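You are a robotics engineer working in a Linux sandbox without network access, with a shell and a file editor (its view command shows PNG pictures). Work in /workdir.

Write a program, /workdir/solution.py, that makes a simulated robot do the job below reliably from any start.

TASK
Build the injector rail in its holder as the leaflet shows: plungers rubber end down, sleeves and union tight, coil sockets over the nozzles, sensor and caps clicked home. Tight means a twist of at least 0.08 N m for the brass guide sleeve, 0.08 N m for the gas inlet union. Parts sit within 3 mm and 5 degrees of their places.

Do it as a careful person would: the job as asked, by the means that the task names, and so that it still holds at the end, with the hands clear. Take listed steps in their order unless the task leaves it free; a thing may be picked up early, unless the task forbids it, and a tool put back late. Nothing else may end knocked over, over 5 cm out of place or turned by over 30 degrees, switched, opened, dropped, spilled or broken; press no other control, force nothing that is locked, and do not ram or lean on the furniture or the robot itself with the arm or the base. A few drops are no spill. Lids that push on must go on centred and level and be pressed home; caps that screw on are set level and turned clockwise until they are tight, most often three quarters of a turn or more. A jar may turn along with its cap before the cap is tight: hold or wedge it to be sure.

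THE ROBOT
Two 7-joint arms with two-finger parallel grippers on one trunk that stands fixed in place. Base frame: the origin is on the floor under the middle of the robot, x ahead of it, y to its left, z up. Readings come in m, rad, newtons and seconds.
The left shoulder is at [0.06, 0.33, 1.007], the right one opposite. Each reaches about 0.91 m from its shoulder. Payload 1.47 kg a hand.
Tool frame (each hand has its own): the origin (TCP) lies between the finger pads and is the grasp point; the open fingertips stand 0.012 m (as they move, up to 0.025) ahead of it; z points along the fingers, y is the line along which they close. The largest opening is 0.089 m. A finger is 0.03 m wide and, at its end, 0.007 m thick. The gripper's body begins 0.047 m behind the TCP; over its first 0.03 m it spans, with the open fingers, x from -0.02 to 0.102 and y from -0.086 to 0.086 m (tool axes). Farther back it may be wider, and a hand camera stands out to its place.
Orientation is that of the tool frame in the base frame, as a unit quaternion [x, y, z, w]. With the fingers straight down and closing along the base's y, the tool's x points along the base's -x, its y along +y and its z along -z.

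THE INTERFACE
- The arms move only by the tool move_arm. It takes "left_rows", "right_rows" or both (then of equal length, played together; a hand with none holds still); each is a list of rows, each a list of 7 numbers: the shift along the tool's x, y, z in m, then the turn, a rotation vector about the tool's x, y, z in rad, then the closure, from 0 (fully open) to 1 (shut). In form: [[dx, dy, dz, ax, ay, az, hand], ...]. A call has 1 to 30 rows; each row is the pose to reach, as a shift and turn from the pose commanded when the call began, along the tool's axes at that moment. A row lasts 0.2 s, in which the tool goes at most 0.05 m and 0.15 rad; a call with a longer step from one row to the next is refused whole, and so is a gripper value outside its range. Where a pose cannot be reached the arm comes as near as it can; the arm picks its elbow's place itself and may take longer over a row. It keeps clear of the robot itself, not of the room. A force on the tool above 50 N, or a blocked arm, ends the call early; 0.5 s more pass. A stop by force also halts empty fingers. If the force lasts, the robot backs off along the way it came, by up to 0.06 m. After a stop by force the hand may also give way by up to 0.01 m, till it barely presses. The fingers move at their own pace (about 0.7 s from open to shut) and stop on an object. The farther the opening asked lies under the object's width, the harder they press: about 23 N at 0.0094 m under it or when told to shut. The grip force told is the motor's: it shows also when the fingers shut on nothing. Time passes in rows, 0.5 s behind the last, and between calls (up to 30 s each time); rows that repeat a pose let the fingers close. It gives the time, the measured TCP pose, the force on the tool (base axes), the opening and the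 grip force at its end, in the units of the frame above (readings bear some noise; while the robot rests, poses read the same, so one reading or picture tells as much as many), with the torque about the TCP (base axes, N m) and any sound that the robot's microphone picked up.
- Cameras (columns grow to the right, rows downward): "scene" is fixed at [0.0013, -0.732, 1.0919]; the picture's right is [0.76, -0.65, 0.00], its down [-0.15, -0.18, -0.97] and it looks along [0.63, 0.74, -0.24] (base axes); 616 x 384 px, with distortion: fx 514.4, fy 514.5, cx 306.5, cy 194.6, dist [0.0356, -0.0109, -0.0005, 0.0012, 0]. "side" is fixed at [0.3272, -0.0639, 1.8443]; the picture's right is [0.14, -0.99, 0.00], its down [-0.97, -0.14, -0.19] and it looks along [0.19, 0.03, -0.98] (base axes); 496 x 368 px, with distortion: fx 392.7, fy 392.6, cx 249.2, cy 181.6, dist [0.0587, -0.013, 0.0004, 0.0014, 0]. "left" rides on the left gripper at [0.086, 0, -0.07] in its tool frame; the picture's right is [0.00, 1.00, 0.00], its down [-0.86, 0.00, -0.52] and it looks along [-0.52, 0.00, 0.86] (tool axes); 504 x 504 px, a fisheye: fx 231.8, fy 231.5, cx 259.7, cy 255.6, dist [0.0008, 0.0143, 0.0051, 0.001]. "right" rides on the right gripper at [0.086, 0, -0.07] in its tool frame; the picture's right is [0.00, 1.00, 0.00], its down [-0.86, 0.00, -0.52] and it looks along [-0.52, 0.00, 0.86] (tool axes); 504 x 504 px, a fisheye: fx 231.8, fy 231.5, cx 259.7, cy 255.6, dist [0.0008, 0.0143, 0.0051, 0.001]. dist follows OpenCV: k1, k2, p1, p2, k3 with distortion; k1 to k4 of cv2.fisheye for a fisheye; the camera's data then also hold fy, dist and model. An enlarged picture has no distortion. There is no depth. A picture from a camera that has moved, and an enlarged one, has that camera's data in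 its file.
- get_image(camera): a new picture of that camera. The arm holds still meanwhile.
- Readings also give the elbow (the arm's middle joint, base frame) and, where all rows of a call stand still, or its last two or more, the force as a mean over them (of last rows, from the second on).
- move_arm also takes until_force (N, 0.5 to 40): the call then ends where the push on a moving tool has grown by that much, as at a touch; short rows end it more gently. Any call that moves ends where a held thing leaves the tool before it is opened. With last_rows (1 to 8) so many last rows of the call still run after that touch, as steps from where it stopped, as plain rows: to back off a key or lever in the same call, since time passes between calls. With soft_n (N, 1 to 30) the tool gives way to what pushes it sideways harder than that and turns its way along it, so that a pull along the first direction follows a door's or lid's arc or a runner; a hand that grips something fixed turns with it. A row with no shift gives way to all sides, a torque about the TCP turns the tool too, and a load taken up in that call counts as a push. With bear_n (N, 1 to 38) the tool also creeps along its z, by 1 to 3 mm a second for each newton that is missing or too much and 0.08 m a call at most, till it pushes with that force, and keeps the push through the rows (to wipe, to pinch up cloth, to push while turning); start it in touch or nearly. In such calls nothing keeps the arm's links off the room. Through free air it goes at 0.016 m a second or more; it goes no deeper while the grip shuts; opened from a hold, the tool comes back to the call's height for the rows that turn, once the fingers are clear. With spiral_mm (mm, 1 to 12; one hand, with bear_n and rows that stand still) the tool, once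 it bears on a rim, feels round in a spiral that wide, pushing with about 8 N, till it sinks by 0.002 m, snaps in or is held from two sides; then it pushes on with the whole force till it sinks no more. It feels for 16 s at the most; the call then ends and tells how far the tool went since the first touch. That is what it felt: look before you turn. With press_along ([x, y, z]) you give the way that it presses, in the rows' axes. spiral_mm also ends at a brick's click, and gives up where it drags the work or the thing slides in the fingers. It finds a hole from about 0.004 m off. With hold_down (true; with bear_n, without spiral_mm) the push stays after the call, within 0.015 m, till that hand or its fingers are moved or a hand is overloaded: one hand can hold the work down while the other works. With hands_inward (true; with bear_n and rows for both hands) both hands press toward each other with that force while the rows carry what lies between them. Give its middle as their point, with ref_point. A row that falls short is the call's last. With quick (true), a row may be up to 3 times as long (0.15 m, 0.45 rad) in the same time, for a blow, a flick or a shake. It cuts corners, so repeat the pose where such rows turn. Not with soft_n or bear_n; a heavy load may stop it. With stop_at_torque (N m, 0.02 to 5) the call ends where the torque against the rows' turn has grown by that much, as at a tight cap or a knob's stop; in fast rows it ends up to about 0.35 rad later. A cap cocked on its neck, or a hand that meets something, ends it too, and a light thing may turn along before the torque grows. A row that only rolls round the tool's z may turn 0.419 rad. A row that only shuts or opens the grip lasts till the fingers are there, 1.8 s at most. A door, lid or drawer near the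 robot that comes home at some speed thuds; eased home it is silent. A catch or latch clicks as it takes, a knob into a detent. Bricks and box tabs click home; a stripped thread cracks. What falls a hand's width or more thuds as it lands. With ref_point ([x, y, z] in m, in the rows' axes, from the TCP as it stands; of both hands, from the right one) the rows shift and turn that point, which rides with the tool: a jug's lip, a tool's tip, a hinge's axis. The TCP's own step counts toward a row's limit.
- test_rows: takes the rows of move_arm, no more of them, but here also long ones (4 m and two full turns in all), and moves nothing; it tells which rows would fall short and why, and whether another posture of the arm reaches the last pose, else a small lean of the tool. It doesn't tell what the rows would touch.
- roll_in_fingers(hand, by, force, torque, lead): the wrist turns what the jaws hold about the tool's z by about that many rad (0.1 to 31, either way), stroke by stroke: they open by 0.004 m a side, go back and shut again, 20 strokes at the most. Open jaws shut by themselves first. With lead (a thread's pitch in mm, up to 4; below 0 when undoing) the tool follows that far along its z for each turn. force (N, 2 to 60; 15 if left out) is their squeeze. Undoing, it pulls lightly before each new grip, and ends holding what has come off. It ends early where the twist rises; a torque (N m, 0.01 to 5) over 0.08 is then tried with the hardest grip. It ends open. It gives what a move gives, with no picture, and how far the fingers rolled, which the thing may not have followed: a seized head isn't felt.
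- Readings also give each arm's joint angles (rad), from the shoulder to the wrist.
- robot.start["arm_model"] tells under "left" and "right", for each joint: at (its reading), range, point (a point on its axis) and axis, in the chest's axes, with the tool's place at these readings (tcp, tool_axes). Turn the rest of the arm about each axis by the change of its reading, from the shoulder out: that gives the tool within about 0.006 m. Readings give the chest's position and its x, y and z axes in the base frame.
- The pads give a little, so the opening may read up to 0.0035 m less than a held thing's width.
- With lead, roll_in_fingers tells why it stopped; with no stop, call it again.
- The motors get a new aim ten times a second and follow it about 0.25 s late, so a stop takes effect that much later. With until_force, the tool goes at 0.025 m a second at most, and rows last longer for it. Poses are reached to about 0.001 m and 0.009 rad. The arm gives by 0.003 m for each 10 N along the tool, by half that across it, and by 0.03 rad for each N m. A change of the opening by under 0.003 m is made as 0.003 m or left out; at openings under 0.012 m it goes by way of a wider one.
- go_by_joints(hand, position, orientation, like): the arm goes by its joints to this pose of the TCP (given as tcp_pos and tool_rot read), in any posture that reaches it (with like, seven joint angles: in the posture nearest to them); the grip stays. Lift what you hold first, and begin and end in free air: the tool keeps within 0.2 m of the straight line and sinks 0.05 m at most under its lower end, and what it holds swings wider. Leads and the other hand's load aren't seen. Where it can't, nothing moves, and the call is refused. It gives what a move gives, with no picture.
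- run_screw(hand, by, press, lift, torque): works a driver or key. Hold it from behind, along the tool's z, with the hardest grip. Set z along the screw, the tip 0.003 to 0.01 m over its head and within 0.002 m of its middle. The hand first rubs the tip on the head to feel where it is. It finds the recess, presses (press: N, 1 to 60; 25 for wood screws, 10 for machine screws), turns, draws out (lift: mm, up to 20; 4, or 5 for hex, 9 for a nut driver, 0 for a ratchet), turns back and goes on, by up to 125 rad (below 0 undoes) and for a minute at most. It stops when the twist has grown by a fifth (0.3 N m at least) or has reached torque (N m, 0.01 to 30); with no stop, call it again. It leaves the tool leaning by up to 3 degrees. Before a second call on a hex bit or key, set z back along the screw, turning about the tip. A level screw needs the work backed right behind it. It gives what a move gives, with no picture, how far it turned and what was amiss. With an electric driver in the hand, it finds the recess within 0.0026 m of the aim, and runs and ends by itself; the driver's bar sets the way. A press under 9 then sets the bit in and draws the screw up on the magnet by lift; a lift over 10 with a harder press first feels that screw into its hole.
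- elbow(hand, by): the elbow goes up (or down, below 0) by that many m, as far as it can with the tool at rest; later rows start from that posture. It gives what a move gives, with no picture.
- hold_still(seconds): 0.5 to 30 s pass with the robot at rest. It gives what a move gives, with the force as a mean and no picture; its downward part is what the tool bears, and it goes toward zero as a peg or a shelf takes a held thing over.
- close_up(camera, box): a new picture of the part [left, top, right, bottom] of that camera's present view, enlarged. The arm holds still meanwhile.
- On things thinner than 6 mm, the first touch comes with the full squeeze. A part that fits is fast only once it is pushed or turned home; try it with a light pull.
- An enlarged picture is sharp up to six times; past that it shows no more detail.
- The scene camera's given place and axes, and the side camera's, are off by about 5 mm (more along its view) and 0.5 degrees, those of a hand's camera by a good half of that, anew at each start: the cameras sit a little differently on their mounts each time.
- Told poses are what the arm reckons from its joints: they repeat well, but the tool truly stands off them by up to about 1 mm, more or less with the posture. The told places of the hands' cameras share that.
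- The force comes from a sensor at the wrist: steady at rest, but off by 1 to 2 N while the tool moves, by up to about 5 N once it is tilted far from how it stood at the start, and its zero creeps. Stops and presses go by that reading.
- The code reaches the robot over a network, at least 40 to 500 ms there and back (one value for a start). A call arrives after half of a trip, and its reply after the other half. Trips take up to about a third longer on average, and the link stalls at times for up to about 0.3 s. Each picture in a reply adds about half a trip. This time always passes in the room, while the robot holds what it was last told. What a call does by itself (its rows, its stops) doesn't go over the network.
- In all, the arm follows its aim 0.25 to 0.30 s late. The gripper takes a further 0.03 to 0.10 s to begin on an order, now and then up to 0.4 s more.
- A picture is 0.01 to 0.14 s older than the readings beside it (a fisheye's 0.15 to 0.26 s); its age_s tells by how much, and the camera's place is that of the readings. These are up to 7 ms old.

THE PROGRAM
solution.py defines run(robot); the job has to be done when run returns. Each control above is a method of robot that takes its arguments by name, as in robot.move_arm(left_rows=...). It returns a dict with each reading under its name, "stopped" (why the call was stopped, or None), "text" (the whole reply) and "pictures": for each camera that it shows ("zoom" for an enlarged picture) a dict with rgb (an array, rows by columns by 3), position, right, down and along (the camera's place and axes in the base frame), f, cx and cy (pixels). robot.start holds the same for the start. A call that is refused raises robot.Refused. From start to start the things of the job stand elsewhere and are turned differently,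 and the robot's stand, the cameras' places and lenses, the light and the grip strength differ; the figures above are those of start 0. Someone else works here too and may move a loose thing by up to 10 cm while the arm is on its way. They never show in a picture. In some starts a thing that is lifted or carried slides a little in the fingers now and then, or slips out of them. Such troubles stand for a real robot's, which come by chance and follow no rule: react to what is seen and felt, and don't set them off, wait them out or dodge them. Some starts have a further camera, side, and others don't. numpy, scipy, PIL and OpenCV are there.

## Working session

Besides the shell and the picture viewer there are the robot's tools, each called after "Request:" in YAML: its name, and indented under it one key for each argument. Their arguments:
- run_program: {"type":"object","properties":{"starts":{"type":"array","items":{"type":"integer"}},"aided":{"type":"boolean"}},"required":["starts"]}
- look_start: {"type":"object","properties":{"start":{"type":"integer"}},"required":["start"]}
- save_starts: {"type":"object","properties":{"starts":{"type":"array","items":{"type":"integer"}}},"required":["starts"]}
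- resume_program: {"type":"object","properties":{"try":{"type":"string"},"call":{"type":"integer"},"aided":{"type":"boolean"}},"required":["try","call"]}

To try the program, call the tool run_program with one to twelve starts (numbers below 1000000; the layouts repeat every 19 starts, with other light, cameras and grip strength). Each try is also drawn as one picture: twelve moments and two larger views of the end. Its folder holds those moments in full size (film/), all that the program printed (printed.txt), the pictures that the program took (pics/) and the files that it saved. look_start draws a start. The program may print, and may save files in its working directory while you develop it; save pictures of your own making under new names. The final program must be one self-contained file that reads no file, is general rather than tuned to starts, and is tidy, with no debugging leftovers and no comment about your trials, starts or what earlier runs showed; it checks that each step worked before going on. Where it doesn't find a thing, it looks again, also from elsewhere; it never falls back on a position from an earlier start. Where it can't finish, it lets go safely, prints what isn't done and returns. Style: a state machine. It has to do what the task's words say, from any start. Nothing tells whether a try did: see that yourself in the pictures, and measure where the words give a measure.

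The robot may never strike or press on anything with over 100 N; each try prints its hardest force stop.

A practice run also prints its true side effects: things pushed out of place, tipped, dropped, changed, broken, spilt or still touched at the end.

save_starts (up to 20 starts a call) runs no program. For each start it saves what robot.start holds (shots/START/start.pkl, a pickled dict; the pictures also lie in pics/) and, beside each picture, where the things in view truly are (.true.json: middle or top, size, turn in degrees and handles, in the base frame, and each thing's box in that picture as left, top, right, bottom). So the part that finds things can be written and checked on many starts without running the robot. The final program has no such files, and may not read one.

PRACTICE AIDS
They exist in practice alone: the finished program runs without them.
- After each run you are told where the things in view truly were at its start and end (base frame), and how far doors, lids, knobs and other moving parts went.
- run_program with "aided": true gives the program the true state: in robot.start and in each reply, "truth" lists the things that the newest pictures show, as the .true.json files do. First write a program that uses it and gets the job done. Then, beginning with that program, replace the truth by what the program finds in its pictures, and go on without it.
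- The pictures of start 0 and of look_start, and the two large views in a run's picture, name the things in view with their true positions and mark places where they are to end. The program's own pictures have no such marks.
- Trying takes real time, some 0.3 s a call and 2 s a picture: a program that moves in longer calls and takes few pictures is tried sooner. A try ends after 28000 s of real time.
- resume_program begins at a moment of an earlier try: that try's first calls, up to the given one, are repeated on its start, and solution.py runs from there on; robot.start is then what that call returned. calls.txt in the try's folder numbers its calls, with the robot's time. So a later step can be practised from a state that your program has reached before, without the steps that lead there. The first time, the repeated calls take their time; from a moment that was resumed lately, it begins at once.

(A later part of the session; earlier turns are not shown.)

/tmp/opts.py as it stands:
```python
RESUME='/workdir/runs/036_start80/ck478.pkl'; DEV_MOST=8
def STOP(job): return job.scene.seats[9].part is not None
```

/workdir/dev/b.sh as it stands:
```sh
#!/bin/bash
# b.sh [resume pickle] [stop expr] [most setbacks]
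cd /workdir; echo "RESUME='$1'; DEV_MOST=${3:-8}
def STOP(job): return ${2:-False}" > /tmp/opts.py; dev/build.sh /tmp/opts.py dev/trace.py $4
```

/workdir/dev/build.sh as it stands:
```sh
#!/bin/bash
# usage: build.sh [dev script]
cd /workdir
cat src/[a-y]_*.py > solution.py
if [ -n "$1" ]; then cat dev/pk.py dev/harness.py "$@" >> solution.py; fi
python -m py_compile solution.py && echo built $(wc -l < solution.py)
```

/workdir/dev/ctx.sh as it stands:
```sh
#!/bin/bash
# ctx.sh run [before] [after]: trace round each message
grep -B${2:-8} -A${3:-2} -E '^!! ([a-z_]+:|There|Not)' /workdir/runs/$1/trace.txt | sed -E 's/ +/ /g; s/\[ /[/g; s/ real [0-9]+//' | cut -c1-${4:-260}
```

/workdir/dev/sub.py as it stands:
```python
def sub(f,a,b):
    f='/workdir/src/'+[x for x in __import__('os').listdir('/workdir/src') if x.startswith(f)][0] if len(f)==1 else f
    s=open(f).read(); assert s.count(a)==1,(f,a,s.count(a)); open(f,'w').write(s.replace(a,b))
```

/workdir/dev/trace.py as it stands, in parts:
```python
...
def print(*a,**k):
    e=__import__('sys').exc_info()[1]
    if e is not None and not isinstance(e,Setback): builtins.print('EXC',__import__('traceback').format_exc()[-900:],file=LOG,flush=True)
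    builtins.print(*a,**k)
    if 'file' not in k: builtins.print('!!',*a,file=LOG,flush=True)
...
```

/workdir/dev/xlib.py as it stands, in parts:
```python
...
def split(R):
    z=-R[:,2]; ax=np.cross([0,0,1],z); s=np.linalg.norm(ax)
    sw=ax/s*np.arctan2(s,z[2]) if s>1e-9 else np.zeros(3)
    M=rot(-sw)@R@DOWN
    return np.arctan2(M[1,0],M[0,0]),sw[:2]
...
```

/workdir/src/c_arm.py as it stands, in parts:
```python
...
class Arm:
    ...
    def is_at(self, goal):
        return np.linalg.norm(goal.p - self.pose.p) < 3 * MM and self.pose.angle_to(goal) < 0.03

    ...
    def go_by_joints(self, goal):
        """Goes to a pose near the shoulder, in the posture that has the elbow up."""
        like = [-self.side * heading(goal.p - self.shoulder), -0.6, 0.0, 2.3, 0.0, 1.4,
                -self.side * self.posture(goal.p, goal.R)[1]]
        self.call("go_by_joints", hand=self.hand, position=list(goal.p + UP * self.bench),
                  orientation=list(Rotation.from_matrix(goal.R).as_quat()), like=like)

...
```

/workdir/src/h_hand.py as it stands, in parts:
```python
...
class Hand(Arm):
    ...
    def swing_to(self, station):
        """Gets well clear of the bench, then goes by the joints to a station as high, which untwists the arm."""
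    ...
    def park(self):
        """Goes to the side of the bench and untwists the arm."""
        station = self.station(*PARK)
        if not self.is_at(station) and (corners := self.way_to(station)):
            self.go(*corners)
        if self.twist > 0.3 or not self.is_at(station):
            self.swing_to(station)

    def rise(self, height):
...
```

```bash
cd /workdir && grep -h "roll_in_fingers" runs/*/calls.log | sed -E "s/^[0-9]+ roll_in_fingers \{.*'torque': ([0-9.]+).*strokes: [0-9]+/\1/" | cut -c1-250 | sort | uniq -c | sort -rn | head; sed -n '325,345p' runs/039_start110/calls.txt | tr '\n' ';'; grep -h "found no way there" runs/*/trace.txt | sort | uniq -c
```

```text
    286 0.13 ; stopped: the twist at the wrist rose to the torque asked for
    119 0.13
      5 0.15
      2 0.15 ; stopped: the twist at the wrist rose to the torque asked for
      2 0.15 ; stopped: the jaws are shut, and hold nothing
      1 0.4 ; stopped: the jaws are shut, and hold nothing
      1 0.4
      1 0.25 ; stopped: the jaws are shut, and hold nothing
      1 0.25
      1 0.13 ; stopped: the grip shut on nothing
325 747.1 s move_arm;326 747.3 s test_rows;327 749.8 s move_arm;328 749.9 s close_up;329 751.7 s move_arm;330 751.8 s close_up;331 754.6 s move_arm;332 754.8 s close_up;333 823.7 s roll_in_fingers;334 824.5 s move_arm;335 826.2 s move_arm;336 826.4 s close_up;337 828.5 s test_rows;338 833.6 s move_arm;339 835.4 s go_by_joints;340 835.6 s test_rows;341 839.7 s move_arm;342 839.8 s close_up;343 842.6 s move_arm;344 842.8 s close_up;345 844.1 s move_arm;
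```

```bash
cd /workdir && python - <<'EOF'
L=[l.split() for l in open('runs/039_start110/calls.txt') if l[0].isdigit()]
for i,l in enumerate(L):
    if l[3]=='go_by_joints' and i>8:
        print(' | '.join('%s %s %.1f'%(L[j][0],L[j][3][:6],float(L[j][1])-float(L[j-1][1])) for j in range(i-6,i+4)))
EOF
head -3 runs/039_start110/calls.txt; grep -c . runs/039_start110/calls.txt; grep -v "move_arm\|close_up\|test_rows\|go_by_joints$" runs/039_start110/calls.txt | head -20
```

```text
246 move_a 3.3 | 247 move_a 1.1 | 248 move_a 1.6 | 249 close_ 0.2 | 250 test_r 0.9 | 251 move_a 4.3 | 252 go_by_ 1.6 | 253 test_r 0.2 | 254 move_a 4.5 | 255 close_ 0.2
263 move_a 3.1 | 264 move_a 1.1 | 265 move_a 1.7 | 266 close_ 0.1 | 267 test_r 0.5 | 268 move_a 4.8 | 269 go_by_ 4.1 | 270 test_r 0.2 | 271 move_a 4.5 | 272 close_ 0.2
333 roll_i 68.9 | 334 move_a 0.8 | 335 move_a 1.7 | 336 close_ 0.2 | 337 test_r 2.1 | 338 move_a 5.1 | 339 go_by_ 1.8 | 340 test_r 0.2 | 341 move_a 4.1 | 342 close_ 0.1
385 move_a 1.0 | 386 move_a 1.7 | 387 close_ 0.2 | 388 test_r 0.5 | 389 move_a 5.5 | 390 move_a 0.9 | 391 go_by_ 1.9 | 392 test_r 0.3 | 393 move_a 3.8 | 394 close_ 0.2
409 move_a 1.1 | 410 move_a 1.6 | 411 close_ 0.2 | 412 test_r 0.4 | 413 move_a 5.5 | 414 move_a 2.7 | 415 go_by_ 1.4 | 416 test_r 0.2 | 417 move_a 5.5 | 418 move_a 2.3
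456 test_r 0.5 | 457 move_a 4.7 | 458 move_a 1.5 | 459 move_a 1.2 | 460 test_r 0.3 | 461 move_a 1.6 | 462 go_by_ 4.1 | 463 test_r 0.2 | 464 move_a 3.3 | 465 close_ 0.1
494 close_ 0.2 | 495 move_a 1.2 | 496 move_a 1.4 | 497 close_ 0.2 | 498 test_r 0.5 | 499 move_a 4.7 | 500 go_by_ 3.7 | 501 test_r 0.2 | 502 move_a 5.7 | 503 move_a 0.9
516 close_ 0.1 | 517 move_a 2.0 | 518 move_a 1.4 | 519 close_ 0.2 | 520 test_r 0.9 | 521 move_a 4.3 | 522 go_by_ 4.0 | 523 test_r 0.3 | 524 move_a 5.3 | 525 close_ 0.1
1 0.1 s test_rows
2 3.6 s move_arm
3 5.3 s go_by_joints
614
196 373.7 s roll_in_fingers
197 395.1 s roll_in_fingers
232 522.9 s roll_in_fingers
284 680.1 s roll_in_fingers
333 823.7 s roll_in_fingers
431 1047.8 s roll_in_fingers
432 1080.1 s roll_in_fingers
```

```bash
cd /workdir && cat > /tmp/ed.py <<'EOF'
exec(open('dev/sub.py').read())
sub('h', """        \"\"\"Goes to the side of the bench and untwists the arm.\"\"\"
""", """        \"\"\"Goes to the side of the bench and, if it can, untwists the arm there.\"\"\"
""")
sub('h', """        if self.twist > 0.3 or not self.is_at(station):
            self.swing_to(station)
""", """        if not self.is_at(station):
            self.swing_to(station)
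        elif self.twist > 0.3:
            with suppress(self.robot.Refused):
                self.go_by_joints(station)
""")
EOF
python /tmp/ed.py; python - <<'EOF'
import glob,re
for f in sorted(glob.glob('runs/036_*/trace.txt')+glob.glob('runs/032_*/trace.txt')):
    L=open(f).read().split('\n')
    I=[i for i,l in enumerate(L) if l.startswith('INSPECT')]
    if not I: continue
    t=[float(re.findall(r'[-\d.]+',l)[-1]) for l in L[I[0]:I[0]+16] if 'measure coil' in l][:4]
    order=[(l.split('-> coil ')[1][0]+('L' if ' left ' in l else 'R')+l.split('jaws ')[1][0]) for l in L[:I[0]] if l.startswith('APPROACH') and '-> coil' in l]
    v=[float(re.findall(r'[-\d.]+',L[i+2])[-1]) for i,l in enumerate(L[:I[0]]) if l.startswith('VERIFY') and 'measure coil' in L[i+2]]
    print(f[5:16],t,order,v)
EOF
```

```text
032_start57 [-0.07, -0.42, 0.1, 0.55] ['DR0', 'BL0', 'AL0', 'CL0'] [0.34, -0.06, 0.06, -0.03]
032_start58 [-0.21, 0.93, 0.12, -0.56] ['DR0', 'AL0', 'BR0', 'CR0'] [0.2, -0.38, 0.12, 0.15]
032_start59 [0.76, 0.74, 0.2, -0.4] ['DR0', 'AL0', 'BL0', 'CL0'] [-0.4, 0.11, 0.12, 0.16]
032_start61 [-0.2, -1.73, -1.34, 0.03] ['CR0', 'DR0', 'BR0', 'AL0'] [0.28, 0.31, 0.96, 0.09]
032_start62 [0.87, 0.26, -5.39, -0.91] ['DL0', 'AL0', 'CR0', 'BL0'] [-0.29, 0.08, -0.16, 0.17]
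032_start63 [0.72, 1.06, 0.06, -1.18] ['AL0', 'DL0', 'BL0', 'CL0'] [-0.3, 0.01, -0.22, -0.12]
032_start64 [7.0, -0.02, -2.56, 1.56] ['DR0', 'AL0', 'CL0', 'BL0'] [-0.47, 0.01, -0.07, 0.37]
032_start65 [-0.37, 0.2, 0.08, -0.88] ['DR0', 'AR0', 'CR0', 'BR0'] [-0.27, 0.33, -0.13, 0.42]
032_start66 [-0.09, 2.07, -0.39, 0.14] ['CR0', 'DL0', 'BR0', 'AL0'] [-0.27, -0.05, -0.0, 0.24]
032_start67 [-0.13, -0.55, 0.05, -0.33] ['DR0', 'DR0', 'BR0', 'CL0', 'AR0'] [0.38, -0.07, 0.28, -0.16]
032_start68 [-0.15, -0.14, 0.01, 0.06] ['AL0', 'CL0', 'DL0', 'BL0', 'BL0'] [0.96, -0.05, -0.09, -0.02]
036_start69 [0.94, -1.35, 0.07, 0.19] ['AL0', 'DL0', 'BL0', 'CL0', 'CL0'] [-0.22, -0.03, -0.07, -0.6]
036_start70 [1.6, -0.07, 0.01, -0.03] ['DR0', 'AL0', 'BL0', 'CL0'] [0.11, 0.84, -0.09, 0.08]
036_start71 [0.77, 1.13, 0.72, 0.18] ['AL0', 'BL0', 'CL0', 'DR0'] [0.17, 0.37, 0.45, 0.32]
036_start72 [-0.13, 0.05, 0.16, 0.59] ['AR0', 'DL0', 'BR0', 'CL0'] [-0.21, -0.2, 0.13, -0.04]
036_start73 [-0.86, -0.01, 0.06, -0.85] ['DR0', 'CR0', 'AL0', 'BR0'] [-0.26, 1.14, 0.15, 0.13]
036_start74 [-0.04, -0.66, 0.44, 0.66] ['DR0', 'CL0', 'BL0', 'AL0'] [-0.48, -0.07, -0.4, -0.4]
036_start75 [0.91, -0.03, -0.23, -1.61] ['DR0', 'CR0', 'AL0', 'BR0'] [0.07, -0.3, -0.36, 0.19]
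036_start76 [0.0, -0.99, -0.38, 0.32] ['DR0', 'BL0', 'AL0', 'CL0'] [0.04, -0.11, 1.32, -0.67]
036_start77 [-1.75, 0.19, 0.06, -0.21] ['DR0', 'AL0', 'BR0', 'BR0', 'CR0'] [0.17, 1.18, 0.4, 0.03]
036_start78 [7.06, 1.92, 0.04, 0.14] ['AL0', 'BL0', 'CL0', 'DL0'] [-0.08, 1.41, -0.51, -0.39]
036_start79 [0.72, -0.67, -0.87, 0.01] ['DR0', 'AL0', 'BL0', 'CL0', 'DR0'] [-0.06, 0.01, -0.16, -0.02]
036_start80 [-0.03, -1.89, -3.79, 0.04] ['CR0', 'DR0', 'BR0', 'AL0'] [0.43, -0.36, 0.03, 0.15]
```

```bash
cd /workdir && dev/b.sh "" "job.sweeps>1" 20
```

```text
built 2337
```

Request:
run_program:
  starts: [112,113,114,115,116,117,118,119,120,121,122,123]

```text
start 112: the program ran to its end; ended at 1430 s after 589 calls; force stops 0; side effects: none; picture: runs/040_start112/film.png
truly, at the start (base frame, m): injector rail middle [0.484, 0.052, 0.755], turned 91.0 degrees; injector plunger middle [0.694, 0.331, 0.768], turned -58.0 degrees; injector coil middle [0.533, 0.284, 0.755], turned 170.0 degrees; injector plunger middle [0.713, 0.3, 0.768], turned -58.0 degrees; injector coil middle [0.682, 0.091, 0.755], turned -87.0 degrees; injector plunger middle [0.732, 0.27, 0.768], turned -58.0 degrees; injector coil middle [0.67, 0.023, 0.755], turned 46.0 degrees; injector plunger middle [0.751, 0.239, 0.768], turned -58.0 degrees; injector coil middle [0.338, -0.106, 0.755], turned -95.0 degrees; brass guide sleeve middle [0.671, -0.091, 0.75], turned 33.0 degrees; coil retaining cap middle [0.549, 0.417, 0.746], turned -2.0 degrees; brass guide sleeve middle [0.552, -0.407, 0.75], turned -119.0 degrees; coil retaining cap middle [0.341, 0.029, 0.746], turned -34.0 degrees; brass guide sleeve middle [0.683, -0.319, 0.75], turned -4.0 degrees; coil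 retaining cap middle [0.69, -0.212, 0.746], turned 164.0 degrees; brass guide sleeve middle [0.496, -0.226, 0.75], turned 172.0 degrees
truly, at the end (base frame, m): injector rail middle [0.576, 0.0, 0.763], turned -90.0 degrees; injector plunger middle [0.585, -0.064, 0.78], turned -60.0 degrees; injector coil middle [0.579, 0.063, 0.802], turned -90.0 degrees; injector plunger middle [0.585, -0.021, 0.78], turned -69.0 degrees; injector coil middle [0.579, -0.022, 0.802], turned -91.0 degrees; injector plunger middle [0.585, 0.021, 0.78], turned -64.0 degrees; injector coil middle [0.579, -0.064, 0.802], turned -90.0 degrees; injector plunger middle [0.585, 0.063, 0.78], turned -62.0 degrees; injector coil middle [0.579, 0.021, 0.802], turned -89.0 degrees; brass guide sleeve middle [0.585, -0.022, 0.799], turned -58.0 degrees; coil retaining cap middle [0.585, -0.022, 0.824], turned -1.0 degrees; brass guide sleeve middle [0.585, -0.064, 0.799], turned -29.0 degrees; coil retaining cap middle [0.585, 0.02, 0.824], turned -36.0 degrees; brass guide sleeve middle [0.585, 0.02, 0.799], turned -31.0 degrees; coil retaining cap middle [0.585, -0.064, 0.824], turned 166.0 degrees; brass guide sleeve middle [0.585, 0.062, 0.799], turned 45.0 degrees
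The injector rail is built.
real 1064 s, cpu 129 s

start 113: the program ran to its end; ended at 1571 s after 680 calls; force stops 1, the hardest at 52 N; side effects: none; picture: runs/040_start113/film.png
truly, at the start (base frame, m): injector rail middle [0.403, -0.028, 0.755], turned -99.0 degrees; injector plunger middle [0.531, 0.327, 0.758], turned -95.0 degrees; injector coil middle [0.602, 0.3, 0.755], turned 151.0 degrees; injector plunger middle [0.76, 0.313, 0.768], turned -95.0 degrees; injector coil middle [0.549, 0.159, 0.755], turned -161.0 degrees; injector plunger middle [0.756, 0.277, 0.768], turned -95.0 degrees; injector coil middle [0.542, -0.335, 0.755], turned 14.0 degrees; injector plunger middle [0.677, 0.232, 0.758], turned -128.0 degrees; injector coil middle [0.564, -0.182, 0.755], turned -46.0 degrees; brass guide sleeve middle [0.564, -0.113, 0.75], turned -77.0 degrees; coil retaining cap middle [0.614, 0.362, 0.746], turned 105.0 degrees; brass guide sleeve middle [0.729, 0.132, 0.75], turned 46.0 degrees; coil retaining cap middle [0.542, 0.078, 0.746], turned -92.0 degrees; brass guide sleeve middle [0.572, -0.42, 0.75], turned 8.0 degrees; coil retaining cap middle [0.482, -0.109, 0.746], turned -96.0 degrees; brass guide sleeve middle [0.739, 0.015, 0.75], turned -61.0 degrees
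truly, at the end (base frame, m): injector rail middle [0.626, 0.049, 0.763], turned -90.0 degrees; injector plunger middle [0.635, -0.014, 0.78], turned -103.0 degrees; injector coil middle [0.629, 0.113, 0.802], turned -89.0 degrees; injector plunger middle [0.635, 0.028, 0.78], turned -103.0 degrees; injector coil middle [0.629, 0.028, 0.802], turned -89.0 degrees; injector plunger middle [0.635, 0.071, 0.78], turned -98.0 degrees; injector coil middle [0.629, 0.07, 0.802], turned -88.0 degrees; injector plunger middle [0.635, 0.113, 0.78], turned -124.0 degrees; injector coil middle [0.629, -0.014, 0.802], turned -89.0 degrees; brass guide sleeve middle [0.635, -0.014, 0.799], turned 104.0 degrees; coil retaining cap middle [0.635, -0.014, 0.824], turned 100.0 degrees; brass guide sleeve middle [0.635, 0.07, 0.799], turned -135.0 degrees; coil retaining cap middle [0.635, 0.112, 0.824], turned -95.0 degrees; brass guide sleeve middle [0.635, 0.028, 0.799], turned -47.0 degrees; coil retaining cap middle [0.635, 0.028, 0.824], turned -104.0 degrees; brass guide sleeve middle [0.635, 0.112, 0.799], turned 61.0 degrees
align: a coil slipped out of the fingers
put_down: a coil did not stay as it was set down
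approach: a coil is not where it was
approach: a cap is not where it was
The injector rail is built.
real 1111 s, cpu 105 s

start 114: the program ran to its end; ended at 1416 s after 619 calls; force stops 0; side effects: none; picture: runs/040_start114/film.png
truly, at the start (base frame, m): injector rail middle [0.556, -0.151, 0.755], turned 10.0 degrees; injector plunger middle [0.583, 0.321, 0.758], turned 164.0 degrees; injector coil middle [0.654, 0.348, 0.755], turned 4.0 degrees; injector plunger middle [0.753, 0.324, 0.768], turned -93.0 degrees; injector coil middle [0.539, 0.23, 0.755], turned 92.0 degrees; injector plunger middle [0.751, 0.288, 0.768], turned -93.0 degrees; injector coil middle [0.744, -0.369, 0.755], turned -18.0 degrees; injector plunger middle [0.653, 0.231, 0.758], turned 112.0 degrees; injector coil middle [0.49, -0.288, 0.755], turned 179.0 degrees; brass guide sleeve middle [0.742, -0.242, 0.75], turned 157.0 degrees; coil retaining cap middle [0.456, 0.183, 0.746], turned -43.0 degrees; brass guide sleeve middle [0.532, -0.231, 0.75], turned -177.0 degrees; coil retaining cap middle [0.611, 0.035, 0.746], turned -103.0 degrees; brass guide sleeve middle [0.646, -0.354, 0.75], turned 20.0 degrees; coil retaining cap middle [0.534, 0.089, 0.746], turned 132.0 degrees; brass guide sleeve middle [0.815, -0.146, 0.75], turned 180.0 degrees
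truly, at the end (base frame, m): injector rail middle [0.675, 0.049, 0.763], turned -90.0 degrees; injector plunger middle [0.685, -0.013, 0.78], turned 172.0 degrees; injector coil middle [0.679, 0.113, 0.802], turned -90.0 degrees; injector plunger middle [0.685, 0.029, 0.78], turned -93.0 degrees; injector coil middle [0.679, 0.071, 0.802], turned -90.0 degrees; injector plunger middle [0.685, 0.071, 0.78], turned -88.0 degrees; injector coil middle [0.679, 0.028, 0.802], turned -90.0 degrees; injector plunger middle [0.685, 0.113, 0.78], turned 108.0 degrees; injector coil middle [0.679, -0.013, 0.802], turned -90.0 degrees; brass guide sleeve middle [0.685, 0.112, 0.799], turned -26.0 degrees; coil retaining cap middle [0.685, 0.028, 0.824], turned -44.0 degrees; brass guide sleeve middle [0.685, 0.07, 0.799], turned 63.0 degrees; coil retaining cap middle [0.685, 0.112, 0.824], turned -87.0 degrees; brass guide sleeve middle [0.685, 0.028, 0.799], turned 112.0 degrees; coil retaining cap middle [0.685, 0.07, 0.824], turned 131.0 degrees; brass guide sleeve middle [0.685, -0.014, 0.799], turned -57.0 degrees
approach: a union is not where it was
The injector rail is built.
real 1004 s, cpu 105 s

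start 115: the program ran to its end; ended at 1839 s after 694 calls; force stops 0; side effects: none; picture: runs/040_start115/film.png
truly, at the start (base frame, m): injector rail middle [0.483, 0.054, 0.755], turned -136.0 degrees; injector plunger middle [0.679, 0.3, 0.768], turned -93.0 degrees; injector coil middle [0.79, 0.309, 0.755], turned -52.0 degrees; injector plunger middle [0.678, 0.264, 0.768], turned -93.0 degrees; injector coil middle [0.73, 0.082, 0.755], turned 126.0 degrees; injector plunger middle [0.676, 0.228, 0.768], turned -93.0 degrees; injector coil middle [0.476, -0.284, 0.755], turned 75.0 degrees; injector plunger middle [0.62, 0.141, 0.758], turned 66.0 degrees; injector coil middle [0.425, -0.17, 0.755], turned -55.0 degrees; brass guide sleeve middle [0.655, -0.46, 0.75], turned 140.0 degrees; coil retaining cap middle [0.764, 0.219, 0.746], turned -11.0 degrees; brass guide sleeve middle [0.69, -0.196, 0.75], turned -50.0 degrees; coil retaining cap middle [0.524, -0.087, 0.746], turned 85.0 degrees; brass guide sleeve middle [0.672, -0.338, 0.75], turned 4.0 degrees; coil retaining cap middle [0.869, -0.32, 0.746], turned -122.0 degrees; brass guide sleeve middle [0.723, -0.071, 0.75], turned -28.0 degrees
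truly, at the end (base frame, m): injector rail middle [0.626, -0.05, 0.763], turned -90.0 degrees; injector plunger middle [0.635, -0.113, 0.78], turned -98.0 degrees; injector coil middle [0.629, -0.071, 0.802], turned -90.0 degrees; injector plunger middle [0.635, -0.071, 0.78], turned -99.0 degrees; injector coil middle [0.629, 0.013, 0.802], turned -89.0 degrees; injector plunger middle [0.635, -0.029, 0.78], turned -95.0 degrees; injector coil middle [0.629, -0.029, 0.802], turned -90.0 degrees; injector plunger middle [0.635, 0.013, 0.78], turned 68.0 degrees; injector coil middle [0.629, -0.113, 0.802], turned -89.0 degrees; brass guide sleeve middle [0.635, 0.013, 0.799], turned -46.0 degrees; coil retaining cap middle [0.635, 0.013, 0.824], turned -12.0 degrees; brass guide sleeve middle [0.635, -0.113, 0.799], turned 136.0 degrees; coil retaining cap middle [0.635, -0.113, 0.824], turned 81.0 degrees; brass guide sleeve middle [0.635, -0.029, 0.799], turned -61.0 degrees; coil retaining cap middle [0.635, -0.071, 0.824], turned 173.0 degrees; brass guide sleeve middle [0.635, -0.071, 0.799], turned 152.0 degrees
The injector rail is built.
real 1165 s, cpu 97 s

start 116: the program ran to its end; ended at 1437 s after 714 calls; force stops 0; side effects: none; picture: runs/040_start116/film.png
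truly, at the start (base frame, m): injector rail middle [0.479, 0.059, 0.755], turned -87.0 degrees; injector plunger middle [0.576, 0.394, 0.768], turned -89.0 degrees; injector coil middle [0.779, 0.438, 0.755], turned -149.0 degrees; injector plunger middle [0.576, 0.358, 0.768], turned -89.0 degrees; injector coil middle [0.705, 0.137, 0.755], turned -170.0 degrees; injector plunger middle [0.577, 0.322, 0.768], turned -89.0 degrees; injector coil middle [0.367, 0.192, 0.755], turned -171.0 degrees; injector plunger middle [0.69, 0.292, 0.758], turned 19.0 degrees; injector coil middle [0.649, 0.047, 0.755], turned -95.0 degrees; brass guide sleeve middle [0.764, -0.169, 0.75], turned 101.0 degrees; coil retaining cap middle [0.419, 0.4, 0.746], turned 67.0 degrees; brass guide sleeve middle [0.405, -0.185, 0.75], turned 46.0 degrees; coil retaining cap middle [0.333, 0.138, 0.746], turned 87.0 degrees; brass guide sleeve middle [0.601, -0.27, 0.75], turned 21.0 degrees; coil retaining cap middle [0.62, -0.335, 0.746], turned -132.0 degrees; brass guide sleeve middle [0.476, -0.095, 0.75], turned 5.0 degrees
truly, at the end (base frame, m): injector rail middle [0.575, 0.1, 0.763], turned -90.0 degrees; injector plunger middle [0.585, 0.037, 0.78], turned -90.0 degrees; injector coil middle [0.579, 0.037, 0.802], turned -90.0 degrees; injector plunger middle [0.585, 0.079, 0.78], turned -74.0 degrees; injector coil middle [0.579, 0.121, 0.802], turned -91.0 degrees; injector plunger middle [0.585, 0.121, 0.78], turned -92.0 degrees; injector coil middle [0.579, 0.079, 0.802], turned -91.0 degrees; injector plunger middle [0.585, 0.163, 0.78], turned 19.0 degrees; injector coil middle [0.579, 0.164, 0.802], turned -93.0 degrees; brass guide sleeve middle [0.585, 0.163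, 0.799], turned -112.0 degrees; coil retaining cap middle [0.585, 0.163, 0.824], turned 64.0 degrees; brass guide sleeve middle [0.585, 0.079, 0.799], turned -45.0 degrees; coil retaining cap middle [0.585, 0.079, 0.824], turned 88.0 degrees; brass guide sleeve middle [0.585, 0.121, 0.799], turned -43.0 degrees; coil retaining cap middle [0.585, 0.121, 0.824], turned -130.0 degrees; brass guide sleeve middle [0.585, 0.037, 0.799], turned 150.0 degrees
grasp: a sleeve slipped out of the fingers
align: a sleeve slipped out of the fingers
verify: the coil B is not home
grasp: a cap slipped out of the fingers
The injector rail is built.
real 1047 s, cpu 111 s

start 117: the program ran to its end; ended at 1519 s after 705 calls; force stops 0; side effects: none; picture: runs/040_start117/film.png
truly, at the start (base frame, m): injector rail middle [0.531, -0.019, 0.755], turned -6.0 degrees; injector plunger middle [0.686, 0.381, 0.758], turned -136.0 degrees; injector coil middle [0.591, 0.401, 0.755], turned 94.0 degrees; injector plunger middle [0.774, 0.269, 0.768], turned -85.0 degrees; injector coil middle [0.633, 0.265, 0.755], turned -46.0 degrees; injector plunger middle [0.581, 0.321, 0.758], turned -168.0 degrees; injector coil middle [0.882, -0.166, 0.755], turned 115.0 degrees; injector plunger middle [0.78, 0.197, 0.768], turned -85.0 degrees; injector coil middle [0.488, -0.26, 0.755], turned 90.0 degrees; brass guide sleeve middle [0.77, -0.024, 0.75], turned 56.0 degrees; coil retaining cap middle [0.491, 0.249, 0.746], turned 76.0 degrees; brass guide sleeve middle [0.843, -0.271, 0.75], turned 83.0 degrees; coil retaining cap middle [0.615, 0.096, 0.746], turned 161.0 degrees; brass guide sleeve middle [0.499, -0.115, 0.75], turned 168.0 degrees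; coil retaining cap middle [0.731, -0.379, 0.746], turned -60.0 degrees; brass guide sleeve middle [0.792, -0.18, 0.75], turned -68.0 degrees
truly, at the end (base frame, m): injector rail middle [0.676, 0.05, 0.763], turned -90.0 degrees; injector plunger middle [0.685, 0.07, 0.78], turned -132.0 degrees; injector coil middle [0.679, 0.112, 0.802], turned -91.0 degrees; injector plunger middle [0.685, -0.014, 0.78], turned -81.0 degrees; injector coil middle [0.679, 0.07, 0.802], turned -89.0 degrees; injector plunger middle [0.685, 0.112, 0.78], turned -169.0 degrees; injector coil middle [0.679, 0.028, 0.802], turned -90.0 degrees; injector plunger middle [0.685, 0.028, 0.78], turned -32.0 degrees; injector coil middle [0.679, -0.013, 0.802], turned -91.0 degrees; brass guide sleeve middle [0.685, -0.014, 0.799], turned -60.0 degrees; coil retaining cap middle [0.685, 0.07, 0.824], turned 77.0 degrees; brass guide sleeve middle [0.685, 0.028, 0.799], turned -130.0 degrees; coil retaining cap middle [0.685, 0.112, 0.824], turned 163.0 degrees; brass guide sleeve middle [0.685, 0.112, 0.799], turned 46.0 degrees; coil retaining cap middle [0.685, 0.028, 0.824], turned -60.0 degrees; brass guide sleeve middle [0.685, 0.07, 0.799], turned 60.0 degrees
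approach: a sleeve is not where it was
The injector rail is built.
real 1045 s, cpu 98 s

start 118: the program ran to its end; ended at 1513 s after 694 calls; force stops 0; side effects: none; picture: runs/040_start118/film.png
truly, at the start (base frame, m): injector rail middle [0.478, -0.075, 0.755], turned -46.0 degrees; injector plunger middle [0.597, 0.237, 0.768], turned -71.0 degrees; injector coil middle [0.726, 0.317, 0.755], turned -56.0 degrees; injector plunger middle [0.609, 0.203, 0.768], turned -71.0 degrees; injector coil middle [0.631, 0.014, 0.755], turned 73.0 degrees; injector plunger middle [0.621, 0.169, 0.768], turned -71.0 degrees; injector coil middle [0.767, -0.346, 0.755], turned 152.0 degrees; injector plunger middle [0.704, 0.09, 0.766], turned 13.0 degrees; injector coil middle [0.604, -0.375, 0.755], turned -88.0 degrees; brass guide sleeve middle [0.686, -0.28, 0.75], turned -145.0 degrees; coil retaining cap middle [0.669, 0.363, 0.746], turned -73.0 degrees; brass guide sleeve middle [0.766, -0.414, 0.75], turned 1.0 degrees; coil retaining cap middle [0.552, 0.081, 0.746], turned -1.0 degrees; brass guide sleeve middle [0.534, -0.24, 0.75], turned -106.0 degrees; coil retaining cap middle [0.766, -0.051, 0.746], turned 153.0 degrees; brass guide sleeve middle [0.544, -0.324, 0.75], turned -84.0 degrees
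truly, at the end (base frame, m): injector rail middle [0.675, -0.05, 0.763], turned -90.0 degrees; injector plunger middle [0.685, -0.029, 0.78], turned -67.0 degrees; injector coil middle [0.679, 0.013, 0.802], turned -89.0 degrees; injector plunger middle [0.685, -0.071, 0.78], turned -71.0 degrees; injector coil middle [0.679, -0.114, 0.802], turned -90.0 degrees; injector plunger middle [0.685, -0.113, 0.78], turned -69.0 degrees; injector coil middle [0.679, -0.071, 0.802], turned -90.0 degrees; injector plunger middle [0.685, 0.013, 0.78], turned 18.0 degrees; injector coil middle [0.679, -0.029, 0.802], turned -89.0 degrees; brass guide sleeve middle [0.685, 0.013, 0.799], turned 61.0 degrees; coil retaining cap middle [0.685, 0.013, 0.824], turned -73.0 degrees; brass guide sleeve middle [0.685, -0.029, 0.799], turned 120.0 degrees; coil retaining cap middle [0.685, -0.113, 0.824], turned -2.0 degrees; brass guide sleeve middle [0.685, -0.113, 0.799], turned 106.0 degrees; coil retaining cap middle [0.685, -0.029, 0.824], turned 123.0 degrees; brass guide sleeve middle [0.685, -0.071, 0.799], turned 90.0 degrees
The injector rail is built.
real 1034 s, cpu 94 s

start 119: the program ran to its end; ended at 1279 s after 636 calls; force stops 0; side effects: none; picture: runs/040_start119/film.png
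truly, at the start (base frame, m): injector rail middle [0.478, 0.039, 0.755], turned -150.0 degrees; injector plunger middle [0.834, 0.419, 0.758], turned 150.0 degrees; injector coil middle [0.529, 0.322, 0.755], turned -126.0 degrees; injector plunger middle [0.719, 0.346, 0.768], turned -76.0 degrees; injector coil middle [0.526, 0.255, 0.755], turned -51.0 degrees; injector plunger middle [0.728, 0.311, 0.768], turned -76.0 degrees; injector coil middle [0.492, -0.35, 0.755], turned -96.0 degrees; injector plunger middle [0.737, 0.276, 0.768], turned -76.0 degrees; injector coil middle [0.617, -0.331, 0.755], turned -128.0 degrees; brass guide sleeve middle [0.516, -0.131, 0.75], turned 45.0 degrees; coil retaining cap middle [0.626, 0.371, 0.746], turned 77.0 degrees; brass guide sleeve middle [0.726, 0.07, 0.75], turned -52.0 degrees; coil retaining cap middle [0.568, 0.151, 0.746], turned -17.0 degrees; brass guide sleeve middle [0.68, -0.204, 0.75], turned 94.0 degrees; coil retaining cap middle [0.789, -0.191, 0.746], turned -113.0 degrees; brass guide sleeve middle [0.411, -0.128, 0.75], turned 91.0 degrees
truly, at the end (base frame, m): injector rail middle [0.626, 0.099, 0.763], turned -90.0 degrees; injector plunger middle [0.635, 0.036, 0.78], turned 178.0 degrees; injector coil middle [0.629, 0.162, 0.802], turned -91.0 degrees; injector plunger middle [0.635, 0.079, 0.78], turned -68.0 degrees; injector coil middle [0.629, 0.037, 0.802], turned -90.0 degrees; injector plunger middle [0.635, 0.12, 0.78], turned -74.0 degrees; injector coil middle [0.629, 0.079, 0.802], turned -89.0 degrees; injector plunger middle [0.635, 0.162, 0.78], turned -77.0 degrees; injector coil middle [0.629, 0.12, 0.802], turned -90.0 degrees; brass guide sleeve middle [0.635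, 0.162, 0.799], turned -135.0 degrees; coil retaining cap middle [0.635, 0.12, 0.824], turned 74.0 degrees; brass guide sleeve middle [0.635, 0.078, 0.799], turned 75.0 degrees; coil retaining cap middle [0.635, 0.162, 0.824], turned -19.0 degrees; brass guide sleeve middle [0.635, 0.12, 0.799], turned -15.0 degrees; coil retaining cap middle [0.635, 0.036, 0.824], turned -109.0 degrees; brass guide sleeve middle [0.635, 0.036, 0.799], turned -60.0 degrees
approach: a sleeve is not where it was
The injector rail is built.
real 946 s, cpu 93 s

start 120: the program ran to its end; ended at 1301 s after 588 calls; force stops 0; side effects: none; picture: runs/040_start120/film.png
truly, at the start (base frame, m): injector rail middle [0.482, 0.237, 0.755], turned 84.0 degrees; injector plunger middle [0.626, 0.427, 0.758], turned 77.0 degrees; injector coil middle [0.523, 0.408, 0.755], turned 168.0 degrees; injector plunger middle [0.662, 0.303, 0.768], turned -87.0 degrees; injector coil middle [0.661, 0.019, 0.755], turned -109.0 degrees; injector plunger middle [0.664, 0.267, 0.768], turned -87.0 degrees; injector coil middle [0.633, -0.087, 0.755], turned 148.0 degrees; injector plunger middle [0.589, 0.175, 0.766], turned -51.0 degrees; injector coil middle [0.401, -0.025, 0.755], turned 141.0 degrees; brass guide sleeve middle [0.527, -0.297, 0.75], turned 150.0 degrees; coil retaining cap middle [0.461, 0.437, 0.746], turned 157.0 degrees; brass guide sleeve middle [0.617, -0.25, 0.75], turned 144.0 degrees; coil retaining cap middle [0.402, 0.25, 0.746], turned 46.0 degrees; brass guide sleeve middle [0.472, 0.039, 0.75], turned 170.0 degrees; coil retaining cap middle [0.575, -0.125, 0.746], turned -58.0 degrees; brass guide sleeve middle [0.385, 0.095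, 0.75], turned 62.0 degrees
truly, at the end (base frame, m): injector rail middle [0.575, 0.1, 0.763], turned -90.0 degrees; injector plunger middle [0.585, 0.037, 0.78], turned 76.0 degrees; injector coil middle [0.579, 0.12, 0.802], turned -90.0 degrees; injector plunger middle [0.585, 0.079, 0.78], turned -84.0 degrees; injector coil middle [0.579, 0.037, 0.802], turned -91.0 degrees; injector plunger middle [0.585, 0.121, 0.78], turned -91.0 degrees; injector coil middle [0.579, 0.079, 0.802], turned -90.0 degrees; injector plunger middle [0.585, 0.163, 0.78], turned -47.0 degrees; injector coil middle [0.579, 0.163, 0.802], turned -90.0 degrees; brass guide sleeve middle [0.585, 0.121, 0.799], turned -30.0 degrees; coil retaining cap middle [0.585, 0.079, 0.824], turned 157.0 degrees; brass guide sleeve middle [0.585, 0.079, 0.799], turned -27.0 degrees; coil retaining cap middle [0.585, 0.163, 0.824], turned 46.0 degrees; brass guide sleeve middle [0.585, 0.037, 0.799], turned -45.0 degrees; coil retaining cap middle [0.585, 0.121, 0.824], turned -59.0 degrees; brass guide sleeve middle [0.585, 0.163, 0.799], turned -106.0 degrees
grasp: a sleeve slipped out of the fingers
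The injector rail is built.
real 912 s, cpu 77 s

start 121: the program ran to its end; ended at 1313 s after 606 calls; force stops 0; side effects: none; picture: runs/040_start121/film.png
truly, at the start (base frame, m): injector rail middle [0.519, 0.033, 0.755], turned 69.0 degrees; injector plunger middle [0.765, 0.424, 0.758], turned 121.0 degrees; injector coil middle [0.533, 0.291, 0.755], turned 139.0 degrees; injector plunger middle [0.724, 0.278, 0.768], turned -86.0 degrees; injector coil middle [0.611, 0.229, 0.755], turned -98.0 degrees; injector plunger middle [0.726, 0.242, 0.768], turned -86.0 degrees; injector coil middle [0.671, -0.318, 0.755], turned 157.0 degrees; injector plunger middle [0.734, 0.056, 0.758], turned -45.0 degrees; injector coil middle [0.703, -0.009, 0.755], turned -84.0 degrees; brass guide sleeve middle [0.724, -0.131, 0.75], turned -129.0 degrees; coil retaining cap middle [0.663, 0.445, 0.746], turned -168.0 degrees; brass guide sleeve middle [0.503, -0.149, 0.75], turned -1.0 degrees; coil retaining cap middle [0.497, 0.231, 0.746], turned -77.0 degrees; brass guide sleeve middle [0.693, -0.397, 0.75], turned -24.0 degrees; coil retaining cap middle [0.499, -0.235, 0.746], turned 124.0 degrees; brass guide sleeve middle [0.521, -0.311, 0.75], turned 176.0 degrees
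truly, at the end (base frame, m): injector rail middle [0.626, 0.0, 0.763], turned -90.0 degrees; injector plunger middle [0.635, -0.021, 0.78], turned 118.0 degrees; injector coil middle [0.629, -0.021, 0.802], turned -93.0 degrees; injector plunger middle [0.635, 0.021, 0.78], turned -88.0 degrees; injector coil middle [0.63, 0.063, 0.802], turned -92.0 degrees; injector plunger middle [0.636, 0.063, 0.78], turned -88.0 degrees; injector coil middle [0.63, 0.021, 0.802], turned -90.0 degrees; injector plunger middle [0.635, -0.063, 0.78], turned -18.0 degrees; injector coil middle [0.629, -0.063, 0.802], turned -91.0 degrees; brass guide sleeve middle [0.635, -0.063, 0.799], turned 75.0 degrees; coil retaining cap middle [0.635, 0.021, 0.824], turned -165.0 degrees; brass guide sleeve middle [0.635, -0.021, 0.799], turned 120.0 degrees; coil retaining cap middle [0.635, 0.063, 0.824], turned -78.0 degrees; brass guide sleeve middle [0.635, 0.021, 0.799], turned 119.0 degrees; coil retaining cap middle [0.635, -0.063, 0.824], turned 125.0 degrees; brass guide sleeve middle [0.635, 0.063, 0.799], turned 68.0 degrees
approach: a coil is not where it was
The injector rail is built.
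real 949 s, cpu 87 s

start 122: the program ran to its end; ended at 1688 s after 771 calls; force stops 0; side effects: none; picture: runs/040_start122/film.png
truly, at the start (base frame, m): injector rail middle [0.549, -0.178, 0.755], turned -89.0 degrees; injector plunger middle [0.693, 0.251, 0.768], turned -107.0 degrees; injector coil middle [0.48, 0.114, 0.755], turned -48.0 degrees; injector plunger middle [0.682, 0.216, 0.768], turned -107.0 degrees; injector coil middle [0.493, 0.045, 0.755], turned 91.0 degrees; injector plunger middle [0.672, 0.182, 0.768], turned -107.0 degrees; injector coil middle [0.503, -0.418, 0.755], turned 171.0 degrees; injector plunger middle [0.49, -0.054, 0.758], turned -132.0 degrees; injector coil middle [0.745, -0.023, 0.755], turned 161.0 degrees; brass guide sleeve middle [0.723, -0.188, 0.75], turned -20.0 degrees; coil retaining cap middle [0.74, 0.093, 0.746], turned 23.0 degrees; brass guide sleeve middle [0.521, -0.341, 0.75], turned -150.0 degrees; coil retaining cap middle [0.437, 0.029, 0.746], turned 148.0 degrees; brass guide sleeve middle [0.71, -0.308, 0.75], turned -42.0 degrees; coil retaining cap middle [0.478, -0.281, 0.746], turned -166.0 degrees; brass guide sleeve middle [0.391, -0.447, 0.75], turned 178.0 degrees
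truly, at the end (base frame, m): injector rail middle [0.626, -0.1, 0.763], turned -90.0 degrees; injector plunger middle [0.635, -0.079, 0.78], turned -111.0 degrees; injector coil middle [0.629, -0.121, 0.802], turned -92.0 degrees; injector plunger middle [0.635, -0.037, 0.78], turned -108.0 degrees; injector coil middle [0.629, -0.037, 0.802], turned -87.0 degrees; injector plunger middle [0.635, -0.121, 0.78], turned -103.0 degrees; injector coil middle [0.629, -0.163, 0.802], turned -90.0 degrees; injector plunger middle [0.636, -0.163, 0.78], turned -124.0 degrees; injector coil middle [0.63, -0.079, 0.802], turned -90.0 degrees; brass guide sleeve middle [0.635, -0.163, 0.799], turned 140.0 degrees; coil retaining cap middle [0.635, -0.037, 0.824], turned 21.0 degrees; brass guide sleeve middle [0.635, -0.037, 0.799], turned 65.0 degrees; coil retaining cap middle [0.635, -0.079, 0.824], turned 147.0 degrees; brass guide sleeve middle [0.635, -0.121, 0.799], turned 135.0 degrees; coil retaining cap middle [0.635, -0.121, 0.824], turned -165.0 degrees; brass guide sleeve middle [0.635, -0.079, 0.799], turned 61.0 degrees
align: a plunger slipped out of the fingers
grasp: a coil slipped out of the fingers
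put_down: a coil slipped out of the fingers
approach: a cap is not where it was
approach: a cap is not where it was
The injector rail is built.
real 1167 s, cpu 152 s

start 123: the program ran to its end; ended at 1552 s after 598 calls; force stops 0; side effects: none; picture: runs/040_start123/film.png
truly, at the start (base frame, m): injector rail middle [0.482, 0.125, 0.755], turned 11.0 degrees; injector plunger middle [0.725, 0.381, 0.768], turned -92.0 degrees; injector coil middle [0.558, 0.494, 0.755], turned 94.0 degrees; injector plunger middle [0.724, 0.345, 0.768], turned -92.0 degrees; injector coil middle [0.725, 0.156, 0.755], turned 106.0 degrees; injector plunger middle [0.723, 0.309, 0.768], turned -92.0 degrees; injector coil middle [0.717, -0.084, 0.755], turned -117.0 degrees; injector plunger middle [0.647, 0.221, 0.746], turned -9.0 degrees; injector coil middle [0.696, -0.199, 0.755], turned 1.0 degrees; brass guide sleeve middle [0.586, -0.314, 0.75], turned -53.0 degrees; coil retaining cap middle [0.567, 0.366, 0.746], turned 152.0 degrees; brass guide sleeve middle [0.51, -0.178, 0.75], turned -46.0 degrees; coil retaining cap middle [0.711, 0.032, 0.746], turned -171.0 degrees; brass guide sleeve middle [0.515, -0.281, 0.75], turned 21.0 degrees; coil retaining cap middle [0.509, -0.11, 0.746], turned -109.0 degrees; brass guide sleeve middle [0.504, -0.02, 0.75], turned -142.0 degrees
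truly, at the end (base frame, m): injector rail middle [0.626, 0.05, 0.763], turned -90.0 degrees; injector plunger middle [0.636, 0.029, 0.78], turned -86.0 degrees; injector coil middle [0.63, 0.113, 0.802], turned -90.0 degrees; injector plunger middle [0.636, 0.07, 0.78], turned -94.0 degrees; injector coil middle [0.629, -0.014, 0.802], turned -90.0 degrees; injector plunger middle [0.635, 0.113, 0.78], turned -92.0 degrees; injector coil middle [0.629, 0.029, 0.802], turned -89.0 degrees; injector plunger middle [0.635, -0.013, 0.78], turned 39.0 degrees; injector coil middle [0.63, 0.071, 0.802], turned -90.0 degrees; brass guide sleeve middle [0.635, 0.071, 0.799], turned 121.0 degrees; coil retaining cap middle [0.635, 0.029, 0.824], turned 153.0 degrees; brass guide sleeve middle [0.635, -0.013, 0.799], turned 135.0 degrees; coil retaining cap middle [0.635, 0.113, 0.824], turned -161.0 degrees; brass guide sleeve middle [0.635, 0.029, 0.799], turned 135.0 degrees; coil retaining cap middle [0.635, 0.071, 0.824], turned -105.0 degrees; brass guide sleeve middle [0.635, 0.113, 0.799], turned 45.0 degrees
approach: a sensor is not where it was
The injector rail is built.
real 1041 s, cpu 87 s
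```

```bash
cd /workdir && grep -n "stopped" runs/040_start113/calls.log | grep -v "changed by\|twist at the wrist\|it sank" | sed -E 's/left_joint angles.*chest axes: \[\[[^;]*//' | cut -c1-700; dev/ctx.sh 040_start113 14 10 220 | head -150
```

```text
312:466 move_arm {'left_rows': 23} | time: 1193.5 ; left_tcp_pos: [0.6032, 0.2734, 0.8769] ; left_tool_rot: [-0.618, 0.786, -0.001, -0.001] ; left_wrist_force: [0.0, 0.6, 0.3] ; left_wrist_torque: [-0.09, 0.02, -0.02] ; left_width: 0.0 ; left_finger_force: 23.4 ; ; stopped in row 5 (left hand): the held thing left the tool; the commanded pose is now the measured one
408:604 move_arm {'left_rows': 13, 'until_force': 28} | time: 1432.8 ; left_tcp_pos: [0.6395, 0.0692, 0.8442] ; left_tool_rot: [0.96, -0.279, 0.014, 0.007] ; left_wrist_force: [-4.6, 1.5, 3.4] ; left_wrist_torque: [-0.09, 0.17, -0.01] ; left_width: 0.0196 ; left_finger_force: 28.1 ; ; stops so far: 1, the hardest at 52 N ; stopped in row 11 (left hand): the force on the tool passed its limit at 52 N (the readings are from after the stop); the commanded pose is now the measured one
 measure coil load share 0.87 n 1 first 0.87 d [-0.25 0.32 0.01] [-0.1 -0.01 0.11]
FASTEN call 451 t 1170
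 452 move_arm {} w31.8 [-0.6 2.8 -0.3] 
 453 move_arm {} w32.6 [-0.2 0.1 -0.6] 
VERIFY call 453 t 1173
 work share 0.83 [0.55 -0.31 0.2 ] [0. 0. -0.06]
 measure coil share 0.92 n 1 first 0.92 d [-0.43 0.64 0.6 ] [-0.04 -0.24 0.28]
PLAN call 454 t 1173
APPROACH call 454 t 1173 coil [0.6 0.3 0.01] tilt 0 left jaws 0 lean 0 open 42.0 -> coil A
 measure coil share 0.91 n 1 first 0.91 d [-0.84 -0.35 -0.16] [-0.01 0. 0.33]
GRASP call 460 t 1184
 measure coil share 0.90 n 1 first 0.90 d [0.24 0.19 -0.09] [-0.01 -0.01 0.04]
ALIGN call 464 t 1191
 466 move_arm {} stopped in row 5 (left hand): the held thing left the tool; the commanded pose is now the measured one w0.0 [0. 0.6 0.3] 
!! align: a coil slipped out of the fingers
RECOVER call 466 t 1194
SEARCH call 468 t 1196
 found [('coil', array([0.66, 0.4 , 0.01]), 180)] doubts 
PLAN call 477 t 1209
APPROACH call 477 t 1209 coil [0.54 -0.33 0.02] tilt 0 right jaws 0 lean 0 open 42.0 -> coil B
 measure coil share 0.90 n 1 first 0.90 d [-0.33 0.28 0.25] [0. 0.01 -0.15]
GRASP call 484 t 1224
 measure coil share 0.90 n 1 first 0.90 d [-0.02 0.2 0.06] [0. 0.01 0.02]
ALIGN call 488 t 1231
 measure coil load share 0.90 n 1 first 0.90 d [-1.36 -0.11 2.87] [0.04 -3.91 0.04]
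--
 498 move_arm {} w32.6 [-0.5 0.4 -0.2] 
 499 move_arm {} w32.6 [-0.2 0.5 -0.1] 
VERIFY call 499 t 1251
 work share 0.82 [0.06 0.04 -0.01] [0. -0. -0.1]
 measure coil share 0.90 n 1 first 0.90 d [-0.3 0.09 0.92] [-0.05 -0.2 -0.15]
PLAN call 500 t 1251
APPROACH call 500 t 1251 coil [0.66 0.4 0.01] tilt 180 left jaws 0 lean 50 open 42.0 -> [0.44 0.06 0.03]
 measure coil share 0.92 n 1 first 0.92 d [-0.36 -0.27 -0.12] [-0.19 0. 0.17]
GRASP call 506 t 1263
 measure coil share 0.95 n 1 first 0.95 d [-0.12 0.06 -0.19] [0.01 0.01 -0. ]
PUT_DOWN call 510 t 1270
 measure coil load share 0.96 n 1 first 0.96 d [-0.72 0.2 0.02] [-0.08 0.3 0.14]
 514 move_arm {'until_force': 4} TOUCH w28.1 [0.2 0.6 0.4] 
 measure coil share 0.20 n 1 first 0.20 d [0. 0. 0.] [0. 0. 0.]
!! put_down: a coil did not stay as it was set down
RECOVER call 517 t 1282
SEARCH call 519 t 1287
 found [('coil', array([0.44, 0.04, 0.02]), 0)] doubts 
PLAN call 528 t 1300
APPROACH call 528 t 1300 coil [0.44 0.04 0.02] tilt 0 left jaws 0 lean 0 open 42.0 -> coil A
 measure coil share 0.06 n 1 first 0.06 d [0. 0. 0.] [0. 0. 0.]
!! approach: a coil is not where it was
RECOVER call 531 t 1307
SEARCH call 533 t 1312
 found [('coil', array([0.41, -0.04, 0.02]), 0)] doubts 
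PLAN call 543 t 1330
APPROACH call 543 t 1330 coil [0.41 -0.04 0.02] tilt 0 left jaws 0 lean 0 open 42.0 -> coil A
 measure coil share 0.92 n 1 first 0.92 d [-0.25 0.17 0.69] [0.01 -0.01 0.13]
GRASP call 546 t 1338
 measure coil share 0.92 n 1 first 0.92 d [-0.24 -0.04 0.5 ] [0.01 -0.03 0.04]
ALIGN call 550 t 1345
 measure coil load share 0.89 n 1 first 0.89 d [-0.58 0.03 -0.03] [-0.06 -0.49 -0.04]
--
 measure cap load share 0.83 n 1 first 0.83 d [0.34 -0.06 -0.56] [0.01 -0.7 -0. ]
 628 move_arm {'bear_n': 8, 'spiral_mm': 3.5} the left tool went since the first touch: [-0.0012, 0.0002, -0.0061] stops so far: 1, the hardest at 52 N w19.6 [2.6 3.4 7.9] [-0.42 -0.27 -0.79] [0.74 0.16 -0. ]
 measure cap load share 0.75 n 1 first 0.75 d [0.51 0.13 -2.28] [-0. -7.88 -0. ]
FASTEN call 629 t 1483
 630 move_arm {'until_force': 15} heard: snap stops so far: 1, the hardest at 52 N TOUCH w19.6 [0.3 0.4 0.6] [-0.87 -0.09 -1.64] [4.49 6.93 -0. ]
 631 move_arm {} stops so far: 1, the hardest at 52 N w26.6 [0.3 0.3 0.3] 
 632 move_arm {} stops so far: 1, the hardest at 52 N w26.6 [0.3 0.2 0.1] 
VERIFY call 632 t 1489
 work share 0.81 [0.06 -0.73 -0.38] [-0. -0. 0.05]
 measure cap share 0.87 n 1 first 0.87 d [-1.17 0.61 0.5 ] [-0.02 -0.14 0.82]
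PLAN call 633 t 1489
APPROACH call 633 t 1489 cap [0.61 0.36 0.01] tilt 0 left jaws 0 lean 0 open 33.8 -> cap D
 635 move_arm {} stops so far: 1, the hardest at 52 N w33.7 [0.2 0.2 0.2] 
 measure cap share 0.36 n 1 first 0.36 d [0. 0. 0.] [0. 0. 0.]
!! approach: a cap is not where it was
RECOVER call 636 t 1493
 637 move_arm {} stops so far: 1, the hardest at 52 N w33.7 [0.2 0.3 0.3] 
 638 move_arm {'until_force': 8} stops so far: 1, the hardest at 52 N w33.7 [0.2 0.4 0.2] 
SEARCH call 638 t 1499
 640 move_arm {} stops so far: 1, the hardest at 52 N w88.4 [0.2 0.4 0.2] 
 643 move_arm {} stops so far: 1, the hardest at 52 N w88.4 [0.2 0.4 0.2] 
 646 move_arm {} stops so far: 1, the hardest at 52 N w88.4 [0.3 0.3 0.2] 
 found [('cap', array([0.61, 0.37, 0.01]), 0)] doubts 
PLAN call 647 t 1512
APPROACH call 647 t 1512 cap [0.61 0.37 0.01] tilt 0 left jaws 0 lean 0 open 33.8 -> cap D
```

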